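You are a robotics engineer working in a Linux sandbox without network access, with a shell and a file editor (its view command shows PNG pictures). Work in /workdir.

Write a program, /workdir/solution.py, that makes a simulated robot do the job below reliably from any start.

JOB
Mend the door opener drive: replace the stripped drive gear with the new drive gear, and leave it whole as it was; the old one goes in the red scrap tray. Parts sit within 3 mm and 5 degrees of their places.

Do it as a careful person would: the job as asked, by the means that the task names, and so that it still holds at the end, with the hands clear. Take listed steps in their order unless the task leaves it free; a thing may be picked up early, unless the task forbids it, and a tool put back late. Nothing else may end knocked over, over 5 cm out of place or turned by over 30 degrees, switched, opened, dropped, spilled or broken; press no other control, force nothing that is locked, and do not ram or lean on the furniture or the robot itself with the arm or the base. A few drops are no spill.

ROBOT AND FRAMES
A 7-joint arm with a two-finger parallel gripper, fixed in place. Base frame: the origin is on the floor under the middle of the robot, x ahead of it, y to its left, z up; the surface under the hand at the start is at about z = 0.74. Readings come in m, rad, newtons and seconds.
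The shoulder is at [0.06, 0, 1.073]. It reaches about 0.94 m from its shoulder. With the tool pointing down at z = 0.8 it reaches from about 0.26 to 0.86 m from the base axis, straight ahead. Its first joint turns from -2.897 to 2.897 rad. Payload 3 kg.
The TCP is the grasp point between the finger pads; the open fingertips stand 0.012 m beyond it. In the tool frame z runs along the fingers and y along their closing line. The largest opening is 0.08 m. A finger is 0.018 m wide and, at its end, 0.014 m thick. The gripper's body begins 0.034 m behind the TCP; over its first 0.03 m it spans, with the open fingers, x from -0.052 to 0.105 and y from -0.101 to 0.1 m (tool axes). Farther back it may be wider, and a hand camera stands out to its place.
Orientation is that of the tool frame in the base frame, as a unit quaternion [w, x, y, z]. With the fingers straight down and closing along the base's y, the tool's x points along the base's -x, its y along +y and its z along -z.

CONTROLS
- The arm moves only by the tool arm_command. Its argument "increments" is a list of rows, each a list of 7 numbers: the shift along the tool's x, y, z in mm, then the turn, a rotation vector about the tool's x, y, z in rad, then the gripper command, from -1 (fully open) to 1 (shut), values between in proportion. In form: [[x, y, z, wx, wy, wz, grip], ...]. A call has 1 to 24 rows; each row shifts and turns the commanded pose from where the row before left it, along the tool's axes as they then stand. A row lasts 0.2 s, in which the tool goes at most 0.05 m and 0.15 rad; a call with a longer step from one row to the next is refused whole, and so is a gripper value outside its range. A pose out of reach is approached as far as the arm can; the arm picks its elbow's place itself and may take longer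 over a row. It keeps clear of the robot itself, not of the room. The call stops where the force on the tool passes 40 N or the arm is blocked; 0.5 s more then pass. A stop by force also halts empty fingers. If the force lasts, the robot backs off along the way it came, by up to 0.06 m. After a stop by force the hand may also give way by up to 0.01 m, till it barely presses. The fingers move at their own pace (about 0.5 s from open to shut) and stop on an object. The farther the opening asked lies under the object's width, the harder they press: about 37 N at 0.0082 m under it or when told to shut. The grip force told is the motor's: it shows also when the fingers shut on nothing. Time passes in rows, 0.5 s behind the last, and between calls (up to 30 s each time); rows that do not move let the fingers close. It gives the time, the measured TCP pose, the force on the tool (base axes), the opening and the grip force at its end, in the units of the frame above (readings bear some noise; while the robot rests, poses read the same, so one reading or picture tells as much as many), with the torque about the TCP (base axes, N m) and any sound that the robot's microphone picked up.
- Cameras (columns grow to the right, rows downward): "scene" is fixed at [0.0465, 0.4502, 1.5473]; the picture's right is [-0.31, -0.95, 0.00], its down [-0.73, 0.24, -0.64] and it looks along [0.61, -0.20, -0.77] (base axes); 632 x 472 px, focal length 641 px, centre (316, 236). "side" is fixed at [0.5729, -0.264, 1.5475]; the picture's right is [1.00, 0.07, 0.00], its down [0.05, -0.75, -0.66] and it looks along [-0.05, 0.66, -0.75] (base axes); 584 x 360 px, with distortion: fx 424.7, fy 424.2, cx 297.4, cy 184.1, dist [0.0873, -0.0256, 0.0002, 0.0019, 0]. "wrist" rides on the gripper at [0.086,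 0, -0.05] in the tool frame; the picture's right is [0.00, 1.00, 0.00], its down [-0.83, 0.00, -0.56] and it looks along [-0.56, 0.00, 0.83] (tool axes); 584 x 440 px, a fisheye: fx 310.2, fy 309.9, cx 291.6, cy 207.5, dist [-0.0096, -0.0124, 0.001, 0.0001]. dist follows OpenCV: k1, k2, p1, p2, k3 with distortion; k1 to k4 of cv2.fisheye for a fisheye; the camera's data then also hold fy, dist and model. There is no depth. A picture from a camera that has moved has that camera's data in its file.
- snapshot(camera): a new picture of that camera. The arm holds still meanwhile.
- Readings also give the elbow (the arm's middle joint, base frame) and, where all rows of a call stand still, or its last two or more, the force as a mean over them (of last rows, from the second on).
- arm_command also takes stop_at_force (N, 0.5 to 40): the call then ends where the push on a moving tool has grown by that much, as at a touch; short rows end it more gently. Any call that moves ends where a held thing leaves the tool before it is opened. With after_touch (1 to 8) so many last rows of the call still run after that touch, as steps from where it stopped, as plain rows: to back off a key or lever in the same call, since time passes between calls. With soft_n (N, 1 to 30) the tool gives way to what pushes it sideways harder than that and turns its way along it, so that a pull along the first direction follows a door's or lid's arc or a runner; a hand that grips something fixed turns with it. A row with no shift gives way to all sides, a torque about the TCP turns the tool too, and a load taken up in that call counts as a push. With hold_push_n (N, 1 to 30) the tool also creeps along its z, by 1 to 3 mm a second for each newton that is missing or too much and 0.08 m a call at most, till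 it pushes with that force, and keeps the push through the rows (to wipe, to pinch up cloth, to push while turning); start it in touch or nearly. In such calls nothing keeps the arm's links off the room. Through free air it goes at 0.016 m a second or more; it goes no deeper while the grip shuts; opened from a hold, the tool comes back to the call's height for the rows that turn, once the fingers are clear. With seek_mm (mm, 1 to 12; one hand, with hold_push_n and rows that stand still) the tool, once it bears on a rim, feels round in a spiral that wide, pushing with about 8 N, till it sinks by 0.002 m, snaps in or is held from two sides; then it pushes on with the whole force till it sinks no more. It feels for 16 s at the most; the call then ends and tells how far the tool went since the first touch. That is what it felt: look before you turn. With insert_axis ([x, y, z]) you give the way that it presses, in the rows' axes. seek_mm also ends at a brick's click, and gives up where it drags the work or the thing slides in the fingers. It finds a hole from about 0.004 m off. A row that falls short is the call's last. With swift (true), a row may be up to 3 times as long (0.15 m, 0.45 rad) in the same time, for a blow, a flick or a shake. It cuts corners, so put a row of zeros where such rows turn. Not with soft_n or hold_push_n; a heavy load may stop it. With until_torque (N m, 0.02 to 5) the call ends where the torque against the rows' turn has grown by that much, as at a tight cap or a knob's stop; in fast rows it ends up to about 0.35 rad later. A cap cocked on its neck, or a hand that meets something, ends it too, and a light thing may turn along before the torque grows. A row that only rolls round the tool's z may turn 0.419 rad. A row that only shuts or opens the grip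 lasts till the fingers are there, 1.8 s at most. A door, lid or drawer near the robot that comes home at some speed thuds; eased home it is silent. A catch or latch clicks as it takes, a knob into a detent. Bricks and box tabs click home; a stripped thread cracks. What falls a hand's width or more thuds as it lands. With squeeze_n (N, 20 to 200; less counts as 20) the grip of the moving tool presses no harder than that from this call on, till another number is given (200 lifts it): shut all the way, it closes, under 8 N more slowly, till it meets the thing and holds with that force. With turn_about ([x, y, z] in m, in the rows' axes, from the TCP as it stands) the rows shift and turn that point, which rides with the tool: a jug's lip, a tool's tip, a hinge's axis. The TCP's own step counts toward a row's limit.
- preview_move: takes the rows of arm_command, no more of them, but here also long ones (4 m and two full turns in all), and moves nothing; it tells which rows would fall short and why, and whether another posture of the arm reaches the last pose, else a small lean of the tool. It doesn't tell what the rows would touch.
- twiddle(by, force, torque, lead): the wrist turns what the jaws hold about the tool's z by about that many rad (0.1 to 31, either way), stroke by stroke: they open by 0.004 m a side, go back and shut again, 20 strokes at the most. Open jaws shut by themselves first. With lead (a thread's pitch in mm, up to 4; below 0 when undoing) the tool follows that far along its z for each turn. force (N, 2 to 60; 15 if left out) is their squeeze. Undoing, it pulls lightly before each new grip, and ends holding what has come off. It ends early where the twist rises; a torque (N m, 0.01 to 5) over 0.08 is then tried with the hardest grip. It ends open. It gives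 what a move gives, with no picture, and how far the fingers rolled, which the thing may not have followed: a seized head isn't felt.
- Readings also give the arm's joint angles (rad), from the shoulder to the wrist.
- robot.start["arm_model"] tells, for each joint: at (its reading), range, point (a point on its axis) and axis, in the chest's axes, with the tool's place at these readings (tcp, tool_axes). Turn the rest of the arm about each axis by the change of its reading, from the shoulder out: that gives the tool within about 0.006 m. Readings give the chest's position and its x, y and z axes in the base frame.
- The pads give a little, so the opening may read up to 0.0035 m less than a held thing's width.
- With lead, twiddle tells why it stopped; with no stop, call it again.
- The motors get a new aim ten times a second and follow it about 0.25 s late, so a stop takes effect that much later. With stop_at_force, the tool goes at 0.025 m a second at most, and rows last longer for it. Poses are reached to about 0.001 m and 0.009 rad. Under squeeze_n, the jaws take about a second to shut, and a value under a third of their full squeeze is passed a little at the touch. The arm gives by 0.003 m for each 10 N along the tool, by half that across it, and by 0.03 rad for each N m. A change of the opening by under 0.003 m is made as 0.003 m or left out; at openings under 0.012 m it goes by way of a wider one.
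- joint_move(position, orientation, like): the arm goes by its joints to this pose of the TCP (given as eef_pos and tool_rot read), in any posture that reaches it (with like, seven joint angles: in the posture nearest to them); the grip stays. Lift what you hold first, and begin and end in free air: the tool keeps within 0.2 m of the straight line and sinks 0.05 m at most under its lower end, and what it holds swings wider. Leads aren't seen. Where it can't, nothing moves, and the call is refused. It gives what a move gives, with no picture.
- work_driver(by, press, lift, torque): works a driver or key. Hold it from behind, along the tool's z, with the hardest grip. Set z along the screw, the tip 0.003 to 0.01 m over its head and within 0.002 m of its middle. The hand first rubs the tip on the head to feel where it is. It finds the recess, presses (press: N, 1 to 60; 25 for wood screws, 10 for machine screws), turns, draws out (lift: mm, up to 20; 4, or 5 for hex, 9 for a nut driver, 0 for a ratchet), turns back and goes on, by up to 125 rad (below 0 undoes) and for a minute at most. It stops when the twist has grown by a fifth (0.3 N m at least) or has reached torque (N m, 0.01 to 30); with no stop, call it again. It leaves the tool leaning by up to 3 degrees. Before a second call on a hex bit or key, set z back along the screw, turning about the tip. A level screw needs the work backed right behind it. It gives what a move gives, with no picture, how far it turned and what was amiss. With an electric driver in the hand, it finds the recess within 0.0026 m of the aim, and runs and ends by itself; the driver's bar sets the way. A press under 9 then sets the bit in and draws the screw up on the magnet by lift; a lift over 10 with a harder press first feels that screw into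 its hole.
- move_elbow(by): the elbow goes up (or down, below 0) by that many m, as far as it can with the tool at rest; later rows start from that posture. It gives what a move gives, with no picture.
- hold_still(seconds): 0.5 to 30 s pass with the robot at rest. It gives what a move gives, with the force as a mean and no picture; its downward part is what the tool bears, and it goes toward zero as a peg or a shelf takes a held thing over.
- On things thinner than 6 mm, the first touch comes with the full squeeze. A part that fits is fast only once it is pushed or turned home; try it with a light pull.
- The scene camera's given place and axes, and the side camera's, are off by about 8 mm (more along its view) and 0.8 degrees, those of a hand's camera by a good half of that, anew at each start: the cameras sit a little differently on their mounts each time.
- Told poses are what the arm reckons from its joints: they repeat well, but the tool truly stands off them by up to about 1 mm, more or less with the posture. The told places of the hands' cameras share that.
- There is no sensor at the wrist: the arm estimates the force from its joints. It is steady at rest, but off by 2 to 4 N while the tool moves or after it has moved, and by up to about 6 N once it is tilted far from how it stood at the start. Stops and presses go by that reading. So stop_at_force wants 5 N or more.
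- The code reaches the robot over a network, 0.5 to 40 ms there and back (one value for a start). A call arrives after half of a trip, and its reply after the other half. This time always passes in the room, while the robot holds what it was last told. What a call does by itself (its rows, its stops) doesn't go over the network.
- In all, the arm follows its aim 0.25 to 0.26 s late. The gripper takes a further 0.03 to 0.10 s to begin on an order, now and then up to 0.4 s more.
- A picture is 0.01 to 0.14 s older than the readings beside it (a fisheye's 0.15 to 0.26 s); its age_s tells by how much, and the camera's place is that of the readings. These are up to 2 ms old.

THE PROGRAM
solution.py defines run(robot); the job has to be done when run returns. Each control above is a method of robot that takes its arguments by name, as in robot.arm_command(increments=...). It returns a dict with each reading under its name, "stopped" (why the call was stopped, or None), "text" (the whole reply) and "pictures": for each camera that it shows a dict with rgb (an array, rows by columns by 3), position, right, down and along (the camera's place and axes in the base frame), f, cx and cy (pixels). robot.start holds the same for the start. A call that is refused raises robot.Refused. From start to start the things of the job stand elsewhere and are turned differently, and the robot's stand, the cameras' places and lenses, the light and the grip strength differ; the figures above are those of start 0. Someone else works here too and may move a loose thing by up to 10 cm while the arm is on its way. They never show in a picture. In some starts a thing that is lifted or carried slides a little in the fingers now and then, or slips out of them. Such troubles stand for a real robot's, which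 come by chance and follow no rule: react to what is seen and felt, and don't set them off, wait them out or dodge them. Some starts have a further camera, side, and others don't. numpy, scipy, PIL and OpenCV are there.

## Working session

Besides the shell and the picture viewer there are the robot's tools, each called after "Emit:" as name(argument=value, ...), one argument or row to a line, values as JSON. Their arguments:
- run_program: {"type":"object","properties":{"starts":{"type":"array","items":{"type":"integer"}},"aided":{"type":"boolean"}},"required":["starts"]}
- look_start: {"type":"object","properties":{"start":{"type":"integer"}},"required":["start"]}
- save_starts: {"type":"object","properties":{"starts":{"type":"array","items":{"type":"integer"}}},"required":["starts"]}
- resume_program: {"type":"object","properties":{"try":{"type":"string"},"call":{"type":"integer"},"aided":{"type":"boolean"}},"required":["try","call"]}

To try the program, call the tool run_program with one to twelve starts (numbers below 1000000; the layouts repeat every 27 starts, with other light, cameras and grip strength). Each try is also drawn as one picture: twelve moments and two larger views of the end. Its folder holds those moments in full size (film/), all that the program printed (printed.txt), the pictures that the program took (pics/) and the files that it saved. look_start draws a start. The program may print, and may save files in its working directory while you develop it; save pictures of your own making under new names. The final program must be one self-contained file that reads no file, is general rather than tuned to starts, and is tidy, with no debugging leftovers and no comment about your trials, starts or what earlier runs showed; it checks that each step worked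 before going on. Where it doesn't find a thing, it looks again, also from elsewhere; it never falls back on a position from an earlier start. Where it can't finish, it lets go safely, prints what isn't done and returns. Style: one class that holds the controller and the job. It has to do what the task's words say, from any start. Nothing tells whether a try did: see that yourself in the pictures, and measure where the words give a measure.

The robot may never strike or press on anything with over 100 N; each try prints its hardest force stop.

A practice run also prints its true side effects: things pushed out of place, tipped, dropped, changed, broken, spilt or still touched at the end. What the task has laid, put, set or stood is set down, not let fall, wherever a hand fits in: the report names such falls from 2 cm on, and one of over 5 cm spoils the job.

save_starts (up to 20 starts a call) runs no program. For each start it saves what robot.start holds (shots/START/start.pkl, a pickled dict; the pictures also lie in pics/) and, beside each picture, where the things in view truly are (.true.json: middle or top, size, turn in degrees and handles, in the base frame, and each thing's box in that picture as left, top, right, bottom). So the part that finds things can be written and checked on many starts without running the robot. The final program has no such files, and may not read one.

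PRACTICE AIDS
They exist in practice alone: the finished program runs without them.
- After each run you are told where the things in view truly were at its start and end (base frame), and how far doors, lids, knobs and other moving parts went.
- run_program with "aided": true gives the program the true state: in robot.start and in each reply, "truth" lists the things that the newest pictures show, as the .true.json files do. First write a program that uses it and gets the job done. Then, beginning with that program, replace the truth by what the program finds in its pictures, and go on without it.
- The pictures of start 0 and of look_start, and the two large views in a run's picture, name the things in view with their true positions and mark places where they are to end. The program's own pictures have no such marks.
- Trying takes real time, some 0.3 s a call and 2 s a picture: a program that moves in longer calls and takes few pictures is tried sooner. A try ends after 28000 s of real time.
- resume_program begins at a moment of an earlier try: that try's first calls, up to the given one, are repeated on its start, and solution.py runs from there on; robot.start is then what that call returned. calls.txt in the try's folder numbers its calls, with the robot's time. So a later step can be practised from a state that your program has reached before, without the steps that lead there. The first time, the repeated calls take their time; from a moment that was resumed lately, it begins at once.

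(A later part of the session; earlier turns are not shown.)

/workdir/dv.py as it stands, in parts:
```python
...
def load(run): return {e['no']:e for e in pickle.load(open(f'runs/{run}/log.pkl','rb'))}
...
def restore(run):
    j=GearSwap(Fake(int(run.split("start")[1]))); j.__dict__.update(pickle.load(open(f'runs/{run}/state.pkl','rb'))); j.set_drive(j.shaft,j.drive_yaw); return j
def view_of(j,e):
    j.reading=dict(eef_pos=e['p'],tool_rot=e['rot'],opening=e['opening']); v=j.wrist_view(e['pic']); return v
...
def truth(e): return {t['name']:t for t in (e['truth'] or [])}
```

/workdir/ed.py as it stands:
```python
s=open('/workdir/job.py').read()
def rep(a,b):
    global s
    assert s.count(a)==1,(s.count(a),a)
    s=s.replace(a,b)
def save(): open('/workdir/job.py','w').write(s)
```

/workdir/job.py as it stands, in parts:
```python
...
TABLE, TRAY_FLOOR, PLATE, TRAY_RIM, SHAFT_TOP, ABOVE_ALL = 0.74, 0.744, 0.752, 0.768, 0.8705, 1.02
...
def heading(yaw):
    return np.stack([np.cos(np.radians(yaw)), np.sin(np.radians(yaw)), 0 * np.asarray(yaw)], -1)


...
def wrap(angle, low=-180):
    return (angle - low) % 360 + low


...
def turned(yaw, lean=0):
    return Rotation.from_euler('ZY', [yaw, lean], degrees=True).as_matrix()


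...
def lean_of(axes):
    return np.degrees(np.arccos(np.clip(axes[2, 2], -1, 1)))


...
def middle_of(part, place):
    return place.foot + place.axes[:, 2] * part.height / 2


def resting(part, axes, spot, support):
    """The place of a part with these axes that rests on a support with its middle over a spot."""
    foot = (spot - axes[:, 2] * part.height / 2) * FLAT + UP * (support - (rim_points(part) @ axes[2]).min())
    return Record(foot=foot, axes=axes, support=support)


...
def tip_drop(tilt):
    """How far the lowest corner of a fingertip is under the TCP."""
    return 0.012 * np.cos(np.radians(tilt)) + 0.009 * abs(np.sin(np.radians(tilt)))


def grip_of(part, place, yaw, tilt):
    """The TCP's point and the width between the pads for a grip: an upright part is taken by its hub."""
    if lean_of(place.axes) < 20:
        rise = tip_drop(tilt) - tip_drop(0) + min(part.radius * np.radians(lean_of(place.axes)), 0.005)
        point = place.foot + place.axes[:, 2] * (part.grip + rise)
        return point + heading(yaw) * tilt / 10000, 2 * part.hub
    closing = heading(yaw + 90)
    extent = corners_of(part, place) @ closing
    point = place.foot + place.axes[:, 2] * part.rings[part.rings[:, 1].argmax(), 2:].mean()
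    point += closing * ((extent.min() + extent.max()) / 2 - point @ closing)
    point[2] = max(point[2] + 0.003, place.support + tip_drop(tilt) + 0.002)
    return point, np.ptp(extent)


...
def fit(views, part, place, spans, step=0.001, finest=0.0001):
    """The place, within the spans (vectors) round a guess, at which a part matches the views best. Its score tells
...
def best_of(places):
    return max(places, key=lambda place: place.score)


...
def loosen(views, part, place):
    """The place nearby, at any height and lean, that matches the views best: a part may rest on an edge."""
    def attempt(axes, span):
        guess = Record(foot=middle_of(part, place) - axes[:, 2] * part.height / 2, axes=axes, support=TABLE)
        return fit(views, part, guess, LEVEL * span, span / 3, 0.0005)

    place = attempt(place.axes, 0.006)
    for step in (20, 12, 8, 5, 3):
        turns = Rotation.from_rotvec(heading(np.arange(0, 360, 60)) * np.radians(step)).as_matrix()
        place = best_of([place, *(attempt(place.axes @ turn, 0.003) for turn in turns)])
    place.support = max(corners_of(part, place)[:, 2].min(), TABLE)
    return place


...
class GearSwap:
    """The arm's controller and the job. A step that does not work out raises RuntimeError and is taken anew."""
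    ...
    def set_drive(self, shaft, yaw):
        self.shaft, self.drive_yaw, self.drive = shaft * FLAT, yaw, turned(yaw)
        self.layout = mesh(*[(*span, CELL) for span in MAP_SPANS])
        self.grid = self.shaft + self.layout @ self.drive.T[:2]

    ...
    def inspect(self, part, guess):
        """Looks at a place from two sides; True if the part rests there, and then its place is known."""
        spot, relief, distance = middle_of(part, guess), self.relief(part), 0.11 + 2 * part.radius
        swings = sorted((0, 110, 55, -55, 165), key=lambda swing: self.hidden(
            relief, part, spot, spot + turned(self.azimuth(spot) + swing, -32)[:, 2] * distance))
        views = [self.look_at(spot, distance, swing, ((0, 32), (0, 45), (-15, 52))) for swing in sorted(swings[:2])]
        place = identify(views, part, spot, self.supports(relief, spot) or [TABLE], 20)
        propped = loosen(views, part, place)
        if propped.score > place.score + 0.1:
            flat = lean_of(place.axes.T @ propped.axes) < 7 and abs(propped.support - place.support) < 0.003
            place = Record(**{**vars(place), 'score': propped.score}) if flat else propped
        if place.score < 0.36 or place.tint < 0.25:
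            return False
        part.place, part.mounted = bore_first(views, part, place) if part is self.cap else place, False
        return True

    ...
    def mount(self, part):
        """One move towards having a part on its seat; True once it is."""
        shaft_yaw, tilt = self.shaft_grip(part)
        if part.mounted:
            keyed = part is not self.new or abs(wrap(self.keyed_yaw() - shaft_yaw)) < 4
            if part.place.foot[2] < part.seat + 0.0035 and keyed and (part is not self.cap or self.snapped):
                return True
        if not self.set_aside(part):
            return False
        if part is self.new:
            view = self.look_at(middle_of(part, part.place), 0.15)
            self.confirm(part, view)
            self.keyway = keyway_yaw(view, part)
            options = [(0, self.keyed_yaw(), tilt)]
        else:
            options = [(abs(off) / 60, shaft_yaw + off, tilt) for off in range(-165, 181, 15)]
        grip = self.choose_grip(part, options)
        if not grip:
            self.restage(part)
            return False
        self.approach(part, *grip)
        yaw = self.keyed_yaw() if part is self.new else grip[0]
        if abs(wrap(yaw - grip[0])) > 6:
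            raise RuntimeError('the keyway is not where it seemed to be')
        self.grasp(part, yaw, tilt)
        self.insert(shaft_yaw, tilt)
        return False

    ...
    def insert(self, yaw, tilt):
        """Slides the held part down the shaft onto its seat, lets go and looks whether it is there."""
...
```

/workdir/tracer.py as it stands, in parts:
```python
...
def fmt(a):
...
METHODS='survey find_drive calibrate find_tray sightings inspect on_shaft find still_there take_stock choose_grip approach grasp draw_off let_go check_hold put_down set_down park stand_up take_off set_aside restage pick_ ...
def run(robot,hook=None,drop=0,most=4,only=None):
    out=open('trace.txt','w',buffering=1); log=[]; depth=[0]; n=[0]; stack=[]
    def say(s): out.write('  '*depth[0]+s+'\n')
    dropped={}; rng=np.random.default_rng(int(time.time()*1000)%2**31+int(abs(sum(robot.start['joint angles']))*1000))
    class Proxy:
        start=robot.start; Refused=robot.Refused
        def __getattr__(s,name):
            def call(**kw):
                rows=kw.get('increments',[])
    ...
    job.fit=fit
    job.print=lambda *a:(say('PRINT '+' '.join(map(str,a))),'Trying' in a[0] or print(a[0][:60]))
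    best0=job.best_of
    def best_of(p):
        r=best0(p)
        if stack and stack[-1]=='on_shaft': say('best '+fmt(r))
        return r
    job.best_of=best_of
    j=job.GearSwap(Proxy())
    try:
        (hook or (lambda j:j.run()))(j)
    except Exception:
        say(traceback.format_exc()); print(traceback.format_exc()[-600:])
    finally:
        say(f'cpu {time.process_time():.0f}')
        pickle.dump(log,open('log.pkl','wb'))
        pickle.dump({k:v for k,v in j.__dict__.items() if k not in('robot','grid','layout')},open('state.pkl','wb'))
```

```bash
cd /workdir; grep -n "inspect\|identify\|loosen\|PRINT" runs/028_start56/trace.txt | sed -n 1,200p | cut -c1-220 | tail -50; echo; grep -n "inspect\|identify\|loosen\|PRINT" runs/028_start57/trace.txt | cut -c1-220 | tail -40
```

```text
513:        < identify = P([0.4009 0.5474 0.7715] lean 90 brg 97 sup 0.740 sc 0.25)
514:        > identify((view131), stripped drive gear, [0.4887 0.5185 0.7565], (0.74), 45)
515:        < identify = P([0.4659 0.5151 0.7715] lean 90 brg -52 sup 0.740 sc 0.16)
516:        > identify((view131), stripped drive gear, [0.4035 0.434  0.7565], (0.74), 45)
517:        < identify = P([0.4054 0.432  0.7735] lean 136 brg 128 sup 0.740 sc 0.19)
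518:        > identify((view131), stripped drive gear, [0.5782 0.2297 0.7565], (0.74), 45)
519:        < identify = P([0.5869 0.2148 0.7735] lean 136 brg 128 sup 0.740 sc 0.26)
520:        > identify((view131), stripped drive gear, [0.6382 0.4077 0.7565], (0.74), 45)
521:        < identify = P([0.6279 0.4044 0.7735] lean 136 brg -135 sup 0.740 sc 0.14)
523:      > inspect(stripped drive gear, P([0.5869 0.2148 0.7735] lean 136 brg 128 sup 0.740 sc 0.26))
534:        > identify((view133, view135), stripped drive gear, [0.5798 0.2238 0.7616], (0.74, 0.752), 20)
535:        < identify = P([0.5824 0.248  0.7735] lean 136 brg -83 sup 0.740 sc 0.04) [1.3s]
536:        > loosen((view133, view135), stripped drive gear, P([0.5824 0.248  0.7735] lean 136 brg -83 sup 0.740 sc 0.04))
537:        < loosen = P([0.5799 0.2552 0.7512] lean 125 brg -76 sup 0.740 sc 0.09)
538:      < inspect = False [2.9s]
539:      > inspect(stripped drive gear, P([0.4009 0.5474 0.7715] lean 90 brg 97 sup 0.740 sc 0.25))
550:        > identify((view137, view139), stripped drive gear, [0.399  0.5638 0.7715], (0.74), 20)
551:        < identify = P([0.42   0.5408 0.7715] lean 90 brg 131 sup 0.740 sc 0.15)
552:        > loosen((view137, view139), stripped drive gear, P([0.42   0.5408 0.7715] lean 90 brg 131 sup 0.740 sc 0.15))
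553:        < loosen = P([0.4208 0.5428 0.7679] lean 90 brg 131 sup 0.740 sc 0.17)
554:      < inspect = False [2.2s]
561:        > identify((view141), stripped drive gear, [0.3854 0.9177 0.7565], (0.74), 45)
562:        < identify = P([0.3834 0.9288 0.7735] lean 136 brg -142 sup 0.740 sc 0.18)
563:        > identify((view141), stripped drive gear, [0.7636 0.6845 0.7565], (0.74), 45)
564:        < identify = P([0.7654 0.691  0.7735] lean 136 brg -110 sup 0.740 sc 0.13)
565:        > identify((view141), stripped drive gear, [0.5    0.5242 0.7565], (0.74), 45)
566:        < identify = P([0.4965 0.5232 0.7735] lean 136 brg 142 sup 0.740 sc 0.17)
567:        > identify((view141), stripped drive gear, [0.4153 0.5754 0.7565], (0.74), 45)
568:        < identify = P([0.413  0.5894 0.7715] lean 90 brg -77 sup 0.740 sc 0.24)
569:        > identify((view141), stripped drive gear, [0.8486 0.7124 0.7565], (0.74), 45)
570:        < identify = P([0.8426 0.7082 0.7735] lean 136 brg 135 sup 0.740 sc 0.10)
572:      > inspect(stripped drive gear, P([0.413  0.5894 0.7715] lean 90 brg -77 sup 0.740 sc 0.24))
583:        > identify((view143, view145), stripped drive gear, [0.4168 0.5734 0.7715], (0.74), 20)
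584:        < identify = P([0.4233 0.5441 0.7715] lean 90 brg 137 sup 0.740 sc 0.15)
585:        > loosen((view143, view145), stripped drive gear, P([0.4233 0.5441 0.7715] lean 90 brg 137 sup 0.740 sc 0.15))
586:        < loosen = P([0.4237 0.5496 0.7523] lean 86 brg 130 sup 0.740 sc 0.19)
587:      < inspect = False [2.4s]
594:        > identify((view147), stripped drive gear, [0.5779 0.951  0.7565], (0.74), 45)
595:        < identify = P([0.5625 0.9507 0.773 ] lean 180 brg 0 sup 0.740 sc 0.18)
596:        > identify((view147), stripped drive gear, [0.6596 0.88   0.7565], (0.74), 45)
597:        < identify = P([0.6652 0.858  0.7735] lean 136 brg 142 sup 0.740 sc 0.18)
598:        > identify((view147), stripped drive gear, [0.3515 0.9178 0.7565], (0.74), 45)
599:        < identify = P([0.3547 0.923  0.7735] lean 136 brg -90 sup 0.740 sc 0.24)
600:        > identify((view147), stripped drive gear, [0.3899 0.5953 0.7565], (0.74), 45)
601:        < identify = P([0.4064 0.5931 0.7735] lean 136 brg -142 sup 0.740 sc 0.26)
602:        > identify((view147), stripped drive gear, [0.342  0.6492 0.7565], (0.74), 45)
603:        < identify = P([0.3482 0.6586 0.7735] lean 136 brg 148 sup 0.740 sc 0.15)
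605:      > inspect(stripped drive gear, P([0.4064 0.5931 0.7735] lean 136 brg -142 sup 0.740 sc 0.26))
616:        > identify((view149, view151), stripped drive gear, [0.3974 0.586  0.7616], (0.74), 20)
617:        < identify = P([0.4103 0.5617 0.7735] lean 136 brg 103 sup 0.740 sc 0.11)

1229:        < identify = P([ 1.1461 -0.0335  0.7735] lean 136 brg 18 sup 0.740 sc 0.19)
1230:        > identify((view291), new drive gear, [1.2205 0.074  0.7565], (0.74), 45)
1231:        < identify = P([1.2242 0.0515 0.7735] lean 136 brg 135 sup 0.740 sc 0.07)
1233:      > inspect(new drive gear, P([0.6721 0.3782 0.7735] lean 136 brg -135 sup 0.740 sc 0.22))
1244:        > identify((view293, view295), new drive gear, [0.664  0.3701 0.7616], (0.74, 0.752), 20)
1245:        < identify = P([0.6736 0.366  0.7735] lean 136 brg 71 sup 0.740 sc 0.20) [1.4s]
1246:        > loosen((view293, view295), new drive gear, P([0.6736 0.366  0.7735] lean 136 brg 71 sup 0.740 sc 0.20))
1247:        < loosen = P([0.6675 0.3624 0.7709] lean 109 brg 50 sup 0.740 sc 0.22)
1248:      < inspect = False [3.1s]
1255:        > identify((view297), new drive gear, [1.1781 0.0827 0.7565], (0.74), 45)
1256:        < identify = P([1.1691 0.1117 0.7715] lean 90 brg -59 sup 0.740 sc 0.07)
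1257:        > identify((view297), new drive gear, [0.7224 0.3847 0.7685], (0.752), 45)
1258:        < identify = P([0.7024 0.3897 0.7835] lean 90 brg 0 sup 0.752 sc 0.27)
1259:        > identify((view297), new drive gear, [0.7723 0.5253 0.7565], (0.74), 45)
1260:        < identify = P([0.7586 0.5403 0.7735] lean 136 brg -52 sup 0.740 sc 0.23)
1261:        > identify((view297), new drive gear, [0.8043 0.3129 0.7685], (0.752), 45)
1262:        < identify = P([0.7853 0.3141 0.7835] lean 90 brg -45 sup 0.752 sc 0.42)
1263:        > identify((view297), new drive gear, [0.9214 0.2957 0.7565], (0.74), 45)
1264:        < identify = P([0.9059 0.2981 0.7715] lean 90 brg 45 sup 0.740 sc 0.05)
1266:      > inspect(new drive gear, P([0.7853 0.3141 0.7835] lean 90 brg -45 sup 0.752 sc 0.42))
1277:        > identify((view299, view301), new drive gear, [0.7969 0.3024 0.7835], (0.74, 0.752), 20)
1278:        < identify = P([0.8061 0.3205 0.7855] lean 136 brg -57 sup 0.752 sc 0.12) [1.4s]
1279:        > loosen((view299, view301), new drive gear, P([0.8061 0.3205 0.7855] lean 136 brg -57 sup 0.752 sc 0.12))
1280:        < loosen = P([0.8064 0.322  0.778 ] lean 113 brg -44 sup 0.743 sc 0.18)
1281:      < inspect = False [3.2s]
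1282:      > inspect(new drive gear, P([0.7024 0.3897 0.7835] lean 90 brg 0 sup 0.752 sc 0.27))
1294:        > identify((view304, view306), new drive gear, [0.7189 0.3897 0.7835], (0.752), 20)
1295:        < identify = P([0.6851 0.3944 0.7835] lean 90 brg 3 sup 0.752 sc 0.09)
1296:        > loosen((view304, view306), new drive gear, P([0.6851 0.3944 0.7835] lean 90 brg 3 sup 0.752 sc 0.09))
1297:        < loosen = P([0.6718 0.3798 0.7871] lean 112 brg -9 sup 0.752 sc 0.15)
1298:      < inspect = False [2.5s]
1305:        > identify((view308), new drive gear, [0.6064 0.7946 0.7565], (0.74), 45)
1306:        < identify = P([0.6164 0.7829 0.773 ] lean 180 brg 0 sup 0.740 sc 0.14)
1315:        > identify((view311), new drive gear, [ 1.1325 -0.002   0.7565], (0.74), 45)
1316:        < identify = P([1.1502 0.0015 0.7715] lean 90 brg -104 sup 0.740 sc 0.18)
1317:        > identify((view311), new drive gear, [0.9153 0.1486 0.7565], (0.74), 45)
1318:        < identify = P([0.8893 0.1352 0.7715] lean 90 brg 58 sup 0.740 sc 0.11)
1319:        > identify((view311), new drive gear, [0.9413 0.3041 0.7565], (0.74), 45)
1320:        < identify = P([0.9325 0.3024 0.773 ] lean 180 brg 0 sup 0.740 sc 0.08)
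1325:PRINT Stopped: the new drive gear is lost. Not done: fit the new drive gear, fit the shaft collar, fit the limit gear, fit the retainer cap, check on the stripped drive gear
```

```bash
cd /workdir; grep -n -A22 "inspect(stripped" runs/028_start56/trace.txt | grep -B12 -A4 "view90" | cut -c1-200 | grep "inspect\|identify\|loosen"; grep -n -A22 "inspect(new" runs/028_start57/trace.txt | grep -B12 -A4 "view184" | cut -c1-200| grep "inspect\|identify\|loosen"
cat > o38.py <<'E'
from dv import *
def loosen2(views, part, place):
    def attempt(axes, span):
        guess = Record(foot=middle_of(part, place) - axes[:, 2] * part.height / 2, axes=axes, support=TABLE)
        return fit(views, part, guess, LEVEL * span, span / 3, 0.0005)
    return attempt
for run,name,vs in (('028_start56','stripped drive gear',(90,92)),('028_start57','new drive gear',(184,186))):
    j=restore(run); j.held=None; L=load(run); part=[p for p in j.parts if p.name==name][0]
    views=[view_of(j,L[n]) for n in vs]; t=truth(L[vs[0]])[name]; print(t); c=np.array(t['centre'])
    res=[]
    t0=time.time()
    for lean in (0,15,25,35,45):
        for yaw in range(0,360,30 if lean else 360):
            ax=turned(yaw,lean); g=Record(foot=c-ax[:,2]*part.height/2,axes=ax,support=TABLE)
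            p=fit(views,part,g,LEVEL*.009,.003,.0005); res.append((p.score,lean,yaw,p))
    print(time.time()-t0)
    res.sort(key=lambda r:-r[0])
    for r in res[:6]: print(r[:3],fmt(r[3]), r[3].tint)
    print('upright',[fmt(r[3]) for r in res if r[1]==0])
    p=loosen(views,part,res[0][3]); print('loos',fmt(p),middle_of(part,p))
    up=[r[3] for r in res if r[1]==0][0]; t0=time.time(); p=loosen(views,part,up); print('loos up',fmt(p),time.time()-t0)
E
python o38.py
```

```text
321-        > identify((view85, view87), stripped drive gear, [0.3653 0.4565 0.7565], (0.74), 20)
322-        < identify = P([0.3587 0.4587 0.7735] lean 136 brg 20 sup 0.740 sc 0.11)
323-        > loosen((view85, view87), stripped drive gear, P([0.3587 0.4587 0.7735] lean 136 brg 20 sup 0.740 sc 0.11))
324-        < loosen = P([0.3619 0.4645 0.7629] lean 152 brg -1 sup 0.740 sc 0.13) [1.0s]
325-      < inspect = False [2.6s]
326:      > inspect(stripped drive gear, P([0.5859 0.121  0.7735] lean 136 brg 52 sup 0.740 sc 0.30))
338-        > identify((view90, view92), stripped drive gear, [0.593  0.13   0.7616], (0.74), 20)
339-        < identify = P([0.5854 0.1225 0.7735] lean 136 brg 43 sup 0.740 sc 0.33)
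340-        > loosen((view90, view92), stripped drive gear, P([0.5854 0.1225 0.7735] lean 136 brg 43 sup 0.740 sc 0.33))
341-        < loosen = P([0.5832 0.1208 0.787 ] lean 168 brg 59 sup 0.752 sc 0.38) [1.0s]
342-      < inspect = False [2.5s]
718:      > inspect(new drive gear, P([0.5918 0.4819 0.74  ] lean 0 brg 0 sup 0.740 sc 0.32))
729-        > identify((view184, view186), new drive gear, [0.5918 0.4819 0.7565], (0.74), 20)
730-        < identify = P([0.5833 0.483  0.7735] lean 136 brg -31 sup 0.740 sc 0.25)
731-        > loosen((view184, view186), new drive gear, P([0.5833 0.483  0.7735] lean 136 brg -31 sup 0.740 sc 0.25))
732-        < loosen = P([0.5863 0.4812 0.7785] lean 148 brg -44 sup 0.743 sc 0.27) [1.0s]
733-      < inspect = False [2.4s]
734:      > inspect(new drive gear, P([0.6629 0.3852 0.7855] lean 136 brg -90 sup 0.752 sc 0.23))
{'name': 'stripped drive gear', 'centre': [0.59, 0.127, 0.772], 'size': [0.063, 0.063, 0.033], 'yaw': 178.0, 'tilt': 34, 'foot_top_z': [0.733, 0.81]}
2.675356388092041
(np.float64(0.565313834929657), 35, 210) P([0.5994 0.1313 0.7582] lean 35 brg -150 sup 0.740 sc 0.57) 0.8288837373256683
(np.float64(0.5085301509151553), 35, 240) P([0.5959 0.1364 0.7556] lean 35 brg -120 sup 0.740 sc 0.51) 0.8462887406349182
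(np.float64(0.4745740081764592), 25, 240) P([0.594  0.1323 0.7585] lean 25 brg -120 sup 0.740 sc 0.47) 0.8365774154663086
(np.float64(0.46849906568834004), 25, 210) P([0.596  0.1305 0.7582] lean 25 brg -150 sup 0.740 sc 0.47) 0.836639940738678
(np.float64(0.4535238450900568), 45, 210) P([0.5987 0.1321 0.7618] lean 45 brg -150 sup 0.740 sc 0.45) 0.8164277970790863
(np.float64(0.45337751961139994), 15, 210) P([0.593  0.1284 0.7605] lean 15 brg -150 sup 0.740 sc 0.45) 0.83851158618927
upright ['P([0.5902 0.1265 0.7599] lean 0 brg 0 sup 0.740 sc 0.36)']
loos P([0.5974 0.132  0.7592] lean 33 brg -143 sup 0.742 sc 0.65) [0.5902 0.1264 0.7729]
loos up P([0.5971 0.132  0.7586] lean 33 brg -142 sup 0.742 sc 0.65) 1.15958833694458
{'name': 'new drive gear', 'centre': [0.591, 0.481, 0.764], 'size': [0.063, 0.063, 0.033], 'yaw': -127.0, 'tilt': 15, 'foot_top_z': [0.739, 0.79]}
2.903156042098999
(np.float64(0.46079457951725483), 15, 150) P([0.594  0.4784 0.7497] lean 15 brg 150 sup 0.740 sc 0.46) 0.9249049127101898
(np.float64(0.4496094351026092), 15, 120) P([0.5919 0.4766 0.7495] lean 15 brg 120 sup 0.740 sc 0.45) 0.9263898432254791
(np.float64(0.3310281569809734), 15, 90) P([0.5892 0.4755 0.7493] lean 15 brg 90 sup 0.740 sc 0.33) 0.9071071743965149
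(np.float64(0.33029921441823157), 25, 120) P([0.5938 0.4732 0.7504] lean 25 brg 120 sup 0.740 sc 0.33) 0.9180439114570618
(np.float64(0.32066020033133563), 15, 180) P([0.5948 0.4817 0.7493] lean 15 brg 180 sup 0.740 sc 0.32) 0.9076281189918518
(np.float64(0.30052479316929326), 0, 0) P([0.5897 0.4811 0.7492] lean 0 brg 0 sup 0.740 sc 0.30) 0.8906794786453247
upright ['P([0.5897 0.4811 0.7492] lean 0 brg 0 sup 0.740 sc 0.30)']
loos P([0.5932 0.4769 0.7495] lean 16 brg 131 sup 0.741 sc 0.48) [0.5903 0.4802 0.7654]
loos up P([0.5938 0.4772 0.7497] lean 16 brg 138 sup 0.741 sc 0.49) 1.2924740314483643
```

```bash
cd /workdir; cat hooks.py; cat solution.py; tail -3 runs/028_start56/calls.txt runs/028_start57/calls.txt; grep -n "#8[0-9] \|#9[0-3] " runs/028_start56/trace.txt | cut -c1-160;  grep -n "#18[0-7] " runs/028_start57/trace.txt | cut -c1-160; ls runs | tail -30 | tr '\n' ' '
```

```text
import numpy as np, job
from job import UP
def plant(j,part,u,n,yaw=90):
    """Practice only: lets a part go over a spot of the drive, as low as the hand gets."""
    if part.mounted: j.take_off(part)
    else: j.pick_up(part,lambda y,t:abs(t)/20)
    spot=j.shaft+j.drive@[u,n,0]; tilt=j.pose[2]; rel=job.cv2.dilate(j.relief(),job.disc(2)); pts=j.bulk()
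    z,y=min((j.lowest(rel,pts,(spot,j.drive_yaw+y,tilt)),y) for y in range(30,200,15))
    j.travel((spot+UP*(z+.04),j.drive_yaw+y,tilt)); j.move((spot+UP*(z+.004),j.drive_yaw+y,tilt),.005,stop_at_force=6)
    part.seen=j.tcp; j.held=None; j.set_jaws(j.reading['opening']+.006); j.nudge(UP*.04,stride=.01)
    job.print(f'Trying planted {part.name} {u} {n}')
def tight(plan):
    def hook(j):
        j.survey()
        for k,spots in plan:
            part=j.parts[k]
            for s in spots:
                plant(j,part,*s)
                try: j.persist(j.set_aside,part)
                except RuntimeError as e: job.print('FAILED '+str(e)); return
    return hook
def dragtest(j):
    j.survey(); part=j.cap
    plant(j,part,-.052,-.035)
    for tilt,press,way in ((0,.0015,(0,-.01,0)),(20,.0015,(0,.01,0)),(50,.0015,(0,-.01,0)),(50,.003,(0,.01,0)),(50,.0015,(-.008,0,0)),(0,.003,(0,-.01,0))):
        part.seen=j.shaft+j.drive@[-.055,-.035,0]; j.find(part); before=(part.place.foot-j.shaft)@j.drive
        top=part.place.foot+UP*part.height; yaw=j.drive_yaw+180; off=job.hand_points(0)@job.attitude(yaw,tilt).T
        point=top-off[off[:,2]<off[:,2].min()+.001].mean(0); j.gap=0
        j.travel((point+UP*.02,yaw,tilt)); j.move((point-UP*.004,yaw,tilt),.003,stop_at_force=6); a=j.tcp
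        j.nudge(j.drive@way-UP*press,stride=.002) if 0 else j.follow([(a-UP*press,yaw,tilt)]*2+j.between((a-UP*press,yaw,tilt),(a-UP*press+j.drive@way,yaw,tilt),.002))
        F=j.force; b=j.tcp; j.nudge(UP*.05,stride=.01); j.set_jaws(.04); v=j.look()
        p=job.fit([v],part,part.place,job.LEVEL[:2]*.015)
        job.print(f'{tilt} {press} {np.round((b-a)@j.drive*1000,1)} {np.round((p.foot-part.place.foot)@j.drive*1000,1)} F{F[2]}')
import sys
sys.path.insert(0, '/workdir')
import tracer
def run(robot): tracer.run(robot,drop=0.3,most=3)
286:      #80 t=173 arm 10r  -> [0.6123, 0.1613, 0.8358] F[-2.1, 1.5, 0.6] o0.0  
292:      #81 t=174 arm 1r  -> [0.6121, 0.1614, 0.8356] F[-0.9, 1.1, -1.1] o0.0437  
295:          #82 t=179 arm 22r  -> [0.6167, 0.163, 0.9984] F[1.4, 0.6, 0.7] o0.0437  
296:        #83 snap
313:            #84 t=185 arm 19r  -> [0.3633, 0.452, 0.8523] F[0.5, -0.2, 1.0] o0.0437  
314:          #85 snap
318:            #86 t=190 arm 21r  -> [0.3713, 0.4552, 0.853] F[1.2, 0.0, 0.2] o0.0437  
319:          #87 snap
329:            #88 t=198 arm 24r  -> [0.589, 0.1299, 0.8571] F[0.6, 0.7, 0.8] o0.0437  
330:            #89 t=199 arm 3r  -> [0.5887, 0.1291, 0.8573] F[0.2, -0.7, 0.1] o0.0437  
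331:          #90 snap
335:            #91 t=202 arm 13r  -> [0.5909, 0.1249, 0.8584] F[0.5, -0.5, 2.1] o0.0437  
336:          #92 snap
345:          #93 t=208 arm 14r  -> [0.7111, 0.1565, 0.9978] F[0.4, -0.5, 1.3] o0.0437  
700:      #180 t=400 arm 1r  -> [0.6094, 0.4605, 0.8743] F[-0.3, 1.6, -1.9] o0.0435  
703:          #181 t=405 arm 21r  -> [0.5651, 0.4239, 0.9983] F[-0.6, 0.2, -0.5] o0.0435  
704:        #182 snap
721:            #183 t=409 arm 11r  -> [0.5877, 0.4774, 0.8544] F[0.0, -0.3, -1.4] o0.0435  
722:          #184 snap
726:            #185 t=414 arm 21r  -> [0.5971, 0.4792, 0.8537] F[1.1, 0.0, -1.6] o0.0435  
727:          #186 snap
737:            #187 t=421 arm 23r  -> [0.6583, 0.3708, 0.8697] F[-0.7, 0.9, -0.3] o0.0435  
025_start84 025_start92 026_start47 026_start48 026_start49 026_start50 026_start51 026_start52 026_start53 026_start84 027_start38 027_start39 027_start40 027_start41 027_start42 027_start45 027_start48 027_start54 027_start66 027_start75 027_start77 027_start80 028_start43 028_start44 028_start46 028_start55 028_start56 028_start57 028_start58 028_start59 tail: option used in invalid context -- 3
```

```bash
cd /workdir; cp job.py job_028.py; cat > e.py <<'E'
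from ed import *
rep('''    place = attempt(place.axes, 0.006)
''','''    place = attempt(place.axes, 0.6 * part.height)
''')
rep('''        propped = loosen(views, part, place)
''','''        upright = resting(part, LEVEL, middle_of(part, place), TABLE + part.radius / 4)
        propped = best_of(loosen(views, part, each) for each in (place, upright))
''')
rep('''    place = attempt(place.axes, 0.6 * part.height)
''','''    place = attempt(place.axes, 0.3 * part.radius + 0.003)
''')
rep('''    """The TCP's point and the width between the pads for a grip: an upright part is taken by its hub."""
    if lean_of(place.axes) < 20:
        rise = tip_drop(tilt) - tip_drop(0) + min(part.radius * np.radians(lean_of(place.axes)), 0.005)
        point = place.foot + place.axes[:, 2] * (part.grip + rise)
        return point + heading(yaw) * tilt / 10000, 2 * part.hub
''','''    """The TCP's point and the width between the pads for a grip: a part is taken by its hub if that is on top."""
    axis = place.axes[:, 2]
    if lean_of(place.axes) < (50 if part.radius > 2 * part.hub else 20):
        slant = tilt - np.degrees(np.arctan2(axis @ heading(yaw), axis[2]))
        rise = tip_drop(slant) - tip_drop(0) + min(part.radius * np.radians(lean_of(place.axes)), 0.005)
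        return place.foot + axis * (part.grip + rise) + heading(yaw) * slant / 10000, 2 * part.hub
''')
rep('''    point = place.foot + place.axes[:, 2] * part.rings[''','''    point = place.foot + axis * part.rings[''')
save()
s=open('tracer.py').read()
s=s.replace("def run(robot,hook=None,drop=0,most=4,only=None):","def run(robot,hook=None,drop=0,most=4,only=None,state=None):")
s=s.replace("    j=job.GearSwap(Proxy())\n","""    if state:
        j=job.GearSwap.__new__(job.GearSwap); j.__dict__.update(pickle.load(open(f'/workdir/runs/{state}/state.pkl','rb'))); j.set_drive(j.shaft,j.drive_yaw)
        j.robot=Proxy(); j.reading=robot.hold_still(seconds=.5); j.prepare=lambda:None
    else: j=job.GearSwap(Proxy())
""").replace("if k not in('robot','grid','layout')","if k not in('robot','grid','layout','prepare')")
open('tracer.py','w').write(s)
E
python e.py; cat > solution.py <<'E'
import sys
sys.path.insert(0, '/workdir')
import tracer
def run(robot): tracer.run(robot,state='028_start56')
E
for r in 56 57 58 44; do tail -n1 runs/028_start$r/calls.txt | cut -c1-100; done
```

```text
222 554.8 s arm_command
312 754.1 s arm_command
563 1071.3 s arm_command
372 693.4 s arm_command
```

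Emit:
resume_program(
  try="028_start56",
  call=80,
  aided=true,
)

```text
start 56: the program ran to its end; ended at 426 s after 132 calls; force stops 0; side effects: none; picture: runs/029_start56/film.png
truly, at the start (base frame, m): new drive gear middle [0.393, 0.642, 0.756], turned 93.0 degrees; shaft collar middle [0.495, 0.396, 0.831], turned -45.0 degrees; limit gear middle [0.495, 0.396, 0.849], turned -45.0 degrees; retainer cap middle [0.495, 0.396, 0.869], turned -45.0 degrees; stripped drive gear middle [0.495, 0.396, 0.806], turned -135.0 degrees; red scrap tray top [0.684, 0.145, 0.744], turned -51.0 degrees
truly, at the end (base frame, m): new drive gear middle [0.495, 0.396, 0.806], turned -134.0 degrees; shaft collar middle [0.495, 0.396, 0.831], turned -45.0 degrees; limit gear middle [0.495, 0.396, 0.849], turned -45.0 degrees; retainer cap middle [0.495, 0.396, 0.869], turned -45.0 degrees; stripped drive gear middle [0.69, 0.147, 0.76], turned 163.0 degrees; red scrap tray top [0.684, 0.145, 0.744], turned -51.0 degrees; scrap tray middle [0.684, 0.145, 0.754], turned -51.0 degrees; leaflet middle [0.742, 0.524, 0.873], turned -27.0 degrees
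The drive is mended and the stripped gear is in the scrap tr
```

```bash
cd /workdir; sed -i 's/028_start56/028_start57/' solution.py; grep -n "inspect\|loosen\|PRINT\|grasp\|choose_grip\|set_down" runs/029_start56/trace.txt | cut -c1-200 | head -30; sed -n 690,700p runs/028_start57/trace.txt | cut -c1-200
```

```text
20:      > inspect(stripped drive gear, P([0.3655 0.4556 0.74  ] lean 0 brg 0 sup 0.740 sc 0.31))
33:        > loosen((view5, view7), stripped drive gear, P([0.3583 0.4592 0.773 ] lean 180 brg 0 sup 0.740 sc 0.10))
34:        < loosen = P([0.362  0.4661 0.7593] lean 168 brg -90 sup 0.740 sc 0.16) [1.0s]
35:        > loosen((view5, view7), stripped drive gear, P([0.3583 0.4592 0.7479] lean 0 brg 0 sup 0.748 sc -9.00))
36:        < loosen = P([0.3561 0.4591 0.7289] lean 16 brg 46 sup 0.740 sc 0.15) [1.2s]
37:      < inspect = False [3.5s]
38:      > inspect(stripped drive gear, P([0.5851 0.12   0.7735] lean 136 brg 52 sup 0.740 sc 0.30))
52:        > loosen((view10, view12), stripped drive gear, P([0.5862 0.1229 0.7735] lean 136 brg 43 sup 0.740 sc 0.33))
53:        < loosen = P([0.5854 0.1253 0.7759] lean 147 brg 20 sup 0.741 sc 0.36)
54:        > loosen((view10, view12), stripped drive gear, P([0.5946 0.1307 0.7479] lean 0 brg 0 sup 0.748 sc -9.00))
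55:        < loosen = P([0.5976 0.1322 0.7582] lean 33 brg -142 sup 0.741 sc 0.66) [1.2s]
56:      < inspect = True [3.6s]
80:      > choose_grip(stripped drive gear, ((0, -142, 0), (1, -142, 20), (1, -142, -20), (2, -142, 40), (1.5, -142, -30), (2.5, -142, 50)))
81:      < choose_grip = (38.01, 0, 0.044)
89:      > grasp(stripped drive gear, 38.01, 0)
103:    > set_down(([0.6768 0.1392 0.7929], 32.98, -0.03704), 0.744)
109:      > inspect(stripped drive gear, P([0.6923 0.1486 0.7608] lean 33 brg -147 sup 0.744 sc -9.00))
122:        > loosen((view29, view31), stripped drive gear, P([0.6897 0.1466 0.744 ] lean 0 brg 0 sup 0.744 sc 0.65))
123:        < loosen = P([0.69   0.1466 0.744 ] lean 0 brg 0 sup 0.744 sc 0.64) [1.3s]
124:        > loosen((view29, view31), stripped drive gear, P([0.6897 0.1466 0.7479] lean 0 brg 0 sup 0.748 sc -9.00))
125:        < loosen = P([0.69   0.1466 0.7441] lean 0 brg 0 sup 0.744 sc 0.64) [1.3s]
126:      < inspect = True [3.9s]
167:    > choose_grip(new drive gear, ((0, 362, 40)))
170:        > choose_grip(new drive gear, ((0.0001833, 314.8, 0), (0.9199, 314.8, 20), (0.9199, 314.8, -20), (1.42, 314.8, 40), (1.17, 314.8, -30), (1.67, 314.8, 50)))
171:        < choose_grip = (329.8, 0, 0.044)
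181:        > grasp(new drive gear, 329.8, 0)
191:        > set_down(([0.407  0.669  0.7695], 135.4, 0), 0.74)
216:    > choose_grip(new drive gear, ((0, 527, 40)))
217:    < choose_grip = (527, 40, 0.044)
227:    > grasp(new drive gear, 528, 40)
    > insert(494.8, 40)
      > travel(([0.6682 0.4338 0.9239], 494.8, 40), ([0.6045 0.463  0.74  ]))
        INJECT drop new drive gear
        #179 t=398 arm 15r  -> [0.6095, 0.4605, 0.8743] F[-0.8, 1.3, -1.7] o0.0  
      ! travel: RuntimeError('the new drive gear slipped out of the fingers')
    ! insert: RuntimeError('the new drive gear slipped out of the fingers')
  ! mount: RuntimeError('the new drive gear slipped out of the fingers')
  PRINT Trying again: the new drive gear slipped out of the fingers.
  > take_stock(True)
    > find(new drive gear)
      #180 t=400 arm 1r  -> [0.6094, 0.4605, 0.8743] F[-0.3, 1.6, -1.9] o0.0435  
```

Emit:
resume_program(
  try="028_start57",
  call=179,
  aided=true,
)

```text
start 57: the program ran to its end; ended at 642 s after 130 calls; force stops 0; side effects: none; picture: runs/030_start57/film.png
truly, at the start (base frame, m): new drive gear middle [0.493, 0.526, 0.756], turned 101.0 degrees; limit gear middle [0.672, 0.431, 0.849], turned -45.0 degrees; retainer cap middle [0.672, 0.431, 0.869], turned -45.0 degrees; stripped drive gear middle [0.672, 0.431, 0.806], turned -135.0 degrees; red scrap tray top [0.798, 0.185, 0.744], turned -42.0 degrees
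truly, at the end (base frame, m): new drive gear middle [0.672, 0.431, 0.806], turned -138.0 degrees; shaft collar middle [0.671, 0.432, 0.831], turned -45.0 degrees; limit gear middle [0.672, 0.431, 0.849], turned -45.0 degrees; retainer cap middle [0.672, 0.431, 0.869], turned -44.0 degrees; stripped drive gear middle [0.797, 0.185, 0.76], turned -14.0 degrees; red scrap tray top [0.798, 0.185, 0.744], turned -42.0 degrees; scrap tray middle [0.798, 0.185, 0.754], turned -42.0 degrees
The drive is mended and the stripped gear is in the scrap tr
```

```bash
cd /workdir; grep -n "inspect\|keyway\|PRINT\|grasp\|< choose_grip\|set_down\|insert\|best\|check_hold" runs/030_start57/trace.txt | cut -c1-200 | head -50; grep -n -A22 "> insert" runs/030_start57/trace.txt | head -40 | cut -c1-200
```

```text
22:      > inspect(new drive gear, P([0.5924 0.4819 0.74  ] lean 0 brg 0 sup 0.740 sc 0.33))
39:      < inspect = True [4.1s]
83:          < choose_grip = (314.8, 0, 0.044)
91:          > grasp(new drive gear, 314.8, 0)
103:          > set_down(([0.5248 0.4912 0.7767], 141.4, 16.34), 0.74)
109:            > inspect(new drive gear, P([0.5261 0.4906 0.7401] lean 0 brg 138 sup 0.740 sc -9.00))
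126:            < inspect = True [3.7s]
141:    > keyway_yaw(view30, new drive gear)
142:    < keyway_yaw = 60
147:        < choose_grip = (659.8, 0, 0.044)
155:          > keyway_yaw(view32, new drive gear)
156:          < keyway_yaw = 59
157:        > grasp(new drive gear, 659.8, 0)
167:        > set_down(([0.5375 0.5007 0.77  ], 482.2, 0), 0.74)
190:    > keyway_yaw(view45, new drive gear)
191:    < keyway_yaw = 243
193:    < choose_grip = (513, 40, 0.044)
201:      > keyway_yaw(view47, new drive gear)
202:      < keyway_yaw = 243
203:    > grasp(new drive gear, 513, 40)
211:    > insert(494.8, 40)
216:      > check_hold(view57)
218:      < check_hold = True
229:        best P([0.6719 0.4304 0.791 ] lean 0 brg 0 sup 0.792 sc 0.25)
230:        > keyway_yaw(view64, new drive gear)
231:        < keyway_yaw = 221
243:    < choose_grip = (404.8, 0, 0.037)
251:    > grasp(shaft collar, 404.8, 0)
259:    > insert(404.8, 0)
264:      > check_hold(view76)
266:      < check_hold = True
276:        best P([0.6725 0.4324 0.8208] lean 0 brg 0 sup 0.821 sc 0.48)
288:    < choose_grip = (404.8, 0, 0.036)
296:    > grasp(limit gear, 404.8, 0)
304:    > insert(404.8, 0)
309:      > check_hold(view94)
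311:      < check_hold = True
321:        best P([0.6717 0.4314 0.838 ] lean 0 brg 0 sup 0.837 sc 0.41)
333:    < choose_grip = (404.8, 0, 0.039)
341:    > grasp(retainer cap, 404.8, 0)
349:    > insert(404.8, 0)
354:      > check_hold(view112)
356:      < check_hold = True
373:        best P([0.673  0.432  0.8587] lean 0 brg 0 sup 0.859 sc 0.86)
399:PRINT The drive is mended and the stripped gear is in the scrap tray.
211:    > insert(494.8, 40)
212-      > travel(([0.6685 0.4335 0.9237], 494.8, 40), ([0.6045 0.463  0.74  ]))
213-        #55 t=522 arm 24r  -> [0.6672, 0.4333, 0.9247] F[-2.4, 0.4, -1.3] o0.0264  
214-        #56 t=522 arm 1r  -> [0.6672, 0.4332, 0.9246] F[-2.4, 0.4, -1.3] o0.0264  
215-      #57 snap
216-      > check_hold(view57)
217-        fit P([0.6702 0.4307 0.8905] lean 1 brg -158 sup 0.000 sc 0.34)
218-      < check_hold = True
219-      #58 t=524 arm 5r {'stop_at_force': 7} -> [0.6687, 0.4332, 0.9079] F[-1.1, 1.6, -0.3] o0.0264  
220-      #59 t=529 arm 24r {'stop_at_force': 7} -> [0.6688, 0.4335, 0.8362] F[-1.7, 4.1, -0.5] o0.0264  
221-      #60 t=531 arm 7r {'stop_at_force': 7} -> [0.6689, 0.4331, 0.8231] F[-1.6, 2.8, 0.4] o0.0264 stopped in row 7: the force on the tool changed by as much as was asked; the commanded pose now li
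222-      > let_go(0.04)
223-        #61 t=532 arm 1r  -> [0.669, 0.4329, 0.823] F[-1.0, 1.9, -0.3] o0.0405  
224-        #62 t=534 arm 10r  -> [0.6691, 0.4331, 0.9119] F[-1.7, 2.3, -1.4] o0.0405  
225-      > on_shaft(new drive gear)
226-        > travel(([0.6716 0.4309 0.912 ], 404.8, 0))
227-          #63 t=539 arm 20r  -> [0.6709, 0.4306, 0.9132] F[0.1, 2.0, -0.4] o0.0405  
228-        #64 snap
229-        best P([0.6719 0.4304 0.791 ] lean 0 brg 0 sup 0.792 sc 0.25)
230-        > keyway_yaw(view64, new drive gear)
231-        < keyway_yaw = 221
232-      < on_shaft = True
233-  < mount = False [2.1s]
--
259:    > insert(404.8, 0)
260-      > travel(([0.6717 0.4312 0.9073], 404.8, 0), ([0.6045 0.463  0.74  ]))
261-        #74 t=557 arm 24r  -> [0.6716, 0.4315, 0.9072] F[0.1, 1.2, -1.4] o0.0207  
262-        #75 t=558 arm 1r  -> [0.6716, 0.4315, 0.9074] F[0.1, 1.2, -1.4] o0.0207  
263-      #76 snap
264-      > check_hold(view76)
265-        fit P([0.6714 0.4313 0.8901] lean 0 brg 0 sup 0.000 sc 0.99)
266-      < check_hold = True
267-      #77 t=559 arm 5r {'stop_at_force': 7} -> [0.6716, 0.4315, 0.8917] F[0.2, 0.6, 0.2] o0.0207  
268-      #78 t=564 arm 20r {'stop_at_force': 7} -> [0.6717, 0.4316, 0.8395] F[-0.6, -0.9, 5.8] o0.0207  
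269-      > let_go(0.033)
270-        #79 t=565 arm 1r  -> [0.6716, 0.4316, 0.8394] F[0.5, 0.2, 0.6] o0.0327  
271-        #80 t=568 arm 9r  -> [0.6715, 0.4315, 0.9089] F[-0.1, 1.1, -0.7] o0.0327  
272-      > on_shaft(shaft collar)
273-        > travel(([0.6716 0.4309 0.912 ], 404.8, 0))
274-          #81 t=569 arm 6r  -> [0.6719, 0.4303, 0.9123] F[-0.7, 1.3, -1.1] o0.0327  
```

```bash
cd /workdir; cat > o39.py <<'E'
from dv import *
import re,glob,os
for run in sorted(os.listdir('runs')):
    if run[:3] not in('026','027','028','029','030') : continue
    L=load(run); out=[]
    for m in re.finditer(r'> keyway_yaw\(view(\d+),.*\n.*= (\d+)',open(f'runs/{run}/trace.txt').read()):
        e=L[int(m[1])]; t=truth(e).get('new drive gear')
        if t: out.append(f"{e['tag'].split('/')[-1][:4]}:{wrap(float(m[2])-t['yaw']):.0f}"+(f"[{wrap(t['yaw']+90-e['yaw']):.0f}]" if 'shaft' in e['tag'] else ''))
    print(run,' '.join(out))
E
python o39.py
```

```text
026_start47 look:1 appr:-2 on_s:0[7] look:0 appr:1 on_s:0[-1]
026_start48 
026_start49 look:-1 appr:-3 look:0 appr:0 on_s:-1[0]
026_start50 look:1 appr:0 on_s:0[-0]
026_start51 look:1 appr:-1 look:0 appr:0 on_s:0[-0]
026_start52 look:0 appr:-3 look:-1 appr:1 on_s:0[-1]
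026_start53 look:0 appr:1 on_s:0[-1]
026_start84 look:0 appr:-1 look:1 appr:0 look:0 appr:1 on_s:-1[-2]
027_start38 look:-2 appr:0 look:0 appr:0 on_s:-1[0]
027_start39 look:0 appr:-1 on_s:-1[0]
027_start40 look:1 appr:0 on_s:-1[0] look:-2 appr:0 on_s:-2[0]
027_start41 look:0 appr:0 on_s:0[0]
027_start42 look:-2 appr:-1 look:1 appr:0 on_s:0[-0]
027_start45 look:1 appr:0 on_s:0[1]
027_start48 look:0 appr:1 look:-2 appr:0 on_s:0[-0]
027_start54 look:0 appr:-2 look:0 appr:0 on_s:-1[0]
027_start66 look:-2 appr:-1 on_s:-1[0]
027_start75 look:0 appr:-5 look:1 appr:1 look:2 appr:-1 on_s:1[1]
027_start77 look:0 appr:0 on_s:-1[1]
027_start80 look:1 appr:0 on_s:-2[0] look:1 look:0 appr:-1 look:-3 appr:-1 look:-2 appr:-1 on_s:-1[1]
028_start43 look:-1 appr:-1 look:-1 appr:-2 on_s:1[1]
028_start44 
028_start46 
028_start55 look:-1 appr:-2 look:1 appr:0 look:0 appr:0
028_start56 
028_start57 look:0 appr:0 look:0 appr:-2
028_start58 appr:0 appr:-1 appr:2 appr:-1 appr:0 appr:-1 appr:0 appr:0 appr:-1 appr:0 appr:0 appr:-1 appr:-2 appr:1 appr:-1 appr:1 appr:-1 appr:0 appr:2 appr:0
028_start59 look:-1 appr:0 look:1 appr:-3 look:-1 appr:0 on_s:-1[0]
029_start56 look:-1 appr:-1 look:-2 appr:-1 on_s:0[1]
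030_start57 look:0 appr:-1 look:1 appr:1 on_s:-1[-3]
```

```bash
cd /workdir; sed -i 's/abs(wrap(self.keyed_yaw() - shaft_yaw)) < 4$/abs(wrap(self.keyed_yaw() - shaft_yaw)) < 3.5/' job.py; cat drops.py; python drops.py '02[0-7]*' 2>&1 | cut -c1-170 | tail -90
```

```text
from dv import *
import re
def table(pats):
  for pat in pats:
    for run in sorted(glob.glob('runs/'+pat)):
        L=load(run[5:]); T=open(run+'/trace.txt').read().split('\n'); e=L[max(L)]; S,D=e['shaft'],turned(e['yaw']); inj=False
        for i,l in enumerate(T):
            m=re.search(r'#(\d+) t=.*-> \[(.*?)\]',l)
            if m: no,p=int(m.group(1)),np.array(eval(m.group(2))); inj='INJECT' in T[i-1]
            m=re.search(r'PRINT Trying again: the (.*) slipped',l)
            if m:
                seen=[truth(L[n])[m.group(1)] for n in sorted(L) if n>no and m.group(1) in truth(L[n])]
                q=(p-S)@D; r=(np.array(seen[0]['centre'])-S)@D if seen else q*np.nan
                print(f"{run[5:]:12}{no:4} {'inj ' if inj else 'REAL'} {m.group(1)[:8]} at {q[0]:.3f} {q[1]:.3f} {q[2]:.3f} -> {r[0]:.3f} {r[1]:.3f} {r[2]:.3f} tilt {seen[0]['tilt'] if seen else '?'} d {apart(q,r):.3f}")
if __name__=='__main__': table(sys.argv[1:])
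025_start32   37 REAL retainer at -0.175 0.066 0.795 -> -0.173 0.060 0.748 tilt 0 d 0.007
025_start47  126 REAL shaft co at -0.043 -0.014 0.899 -> -0.536 0.090 0.751 tilt 90 d 0.504
025_start47  174 REAL shaft co at -0.055 -0.021 0.869 -> -0.569 0.095 0.751 tilt 90 d 0.528
025_start47  188 REAL shaft co at -0.077 -0.102 0.794 -> -0.569 0.095 0.751 tilt 90 d 0.530
025_start47  538 REAL shaft co at -0.141 0.029 0.804 -> -0.569 0.095 0.751 tilt 90 d 0.433
025_start47  606 REAL shaft co at -0.208 0.081 0.797 -> nan nan nan tilt ? d nan
025_start60   94 REAL new driv at -0.175 -0.015 0.808 -> -0.175 -0.014 0.756 tilt 0 d 0.001
026_start47   83 REAL stripped at 0.161 -0.107 0.853 -> 0.139 -0.106 0.756 tilt 0 d 0.023
026_start50   63 REAL shaft co at -0.000 -0.000 0.905 -> 0.000 0.001 0.831 tilt 0 d 0.001
026_start84  115 REAL new driv at -0.195 -0.046 0.811 -> -0.188 -0.040 0.756 tilt 0 d 0.009
027_start39   77 REAL stripped at -0.003 0.000 0.913 -> -0.001 -0.000 0.806 tilt 0 d 0.003
027_start39  179 REAL retainer at -0.070 -0.023 0.855 -> -0.277 -0.098 0.748 tilt 0 d 0.220
027_start75  112 REAL new driv at -0.251 0.076 0.812 -> -0.255 0.094 0.756 tilt 0 d 0.018
027_start77   78 REAL stripped at 0.232 -0.070 0.835 -> 0.213 -0.095 0.756 tilt 0 d 0.032
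027_start77  156 REAL limit ge at -0.144 0.048 0.819 -> -0.142 0.041 0.750 tilt 0 d 0.008
027_start77  172 REAL limit ge at -0.071 -0.024 0.855 -> -0.178 -0.026 0.754 tilt 116 d 0.107
```

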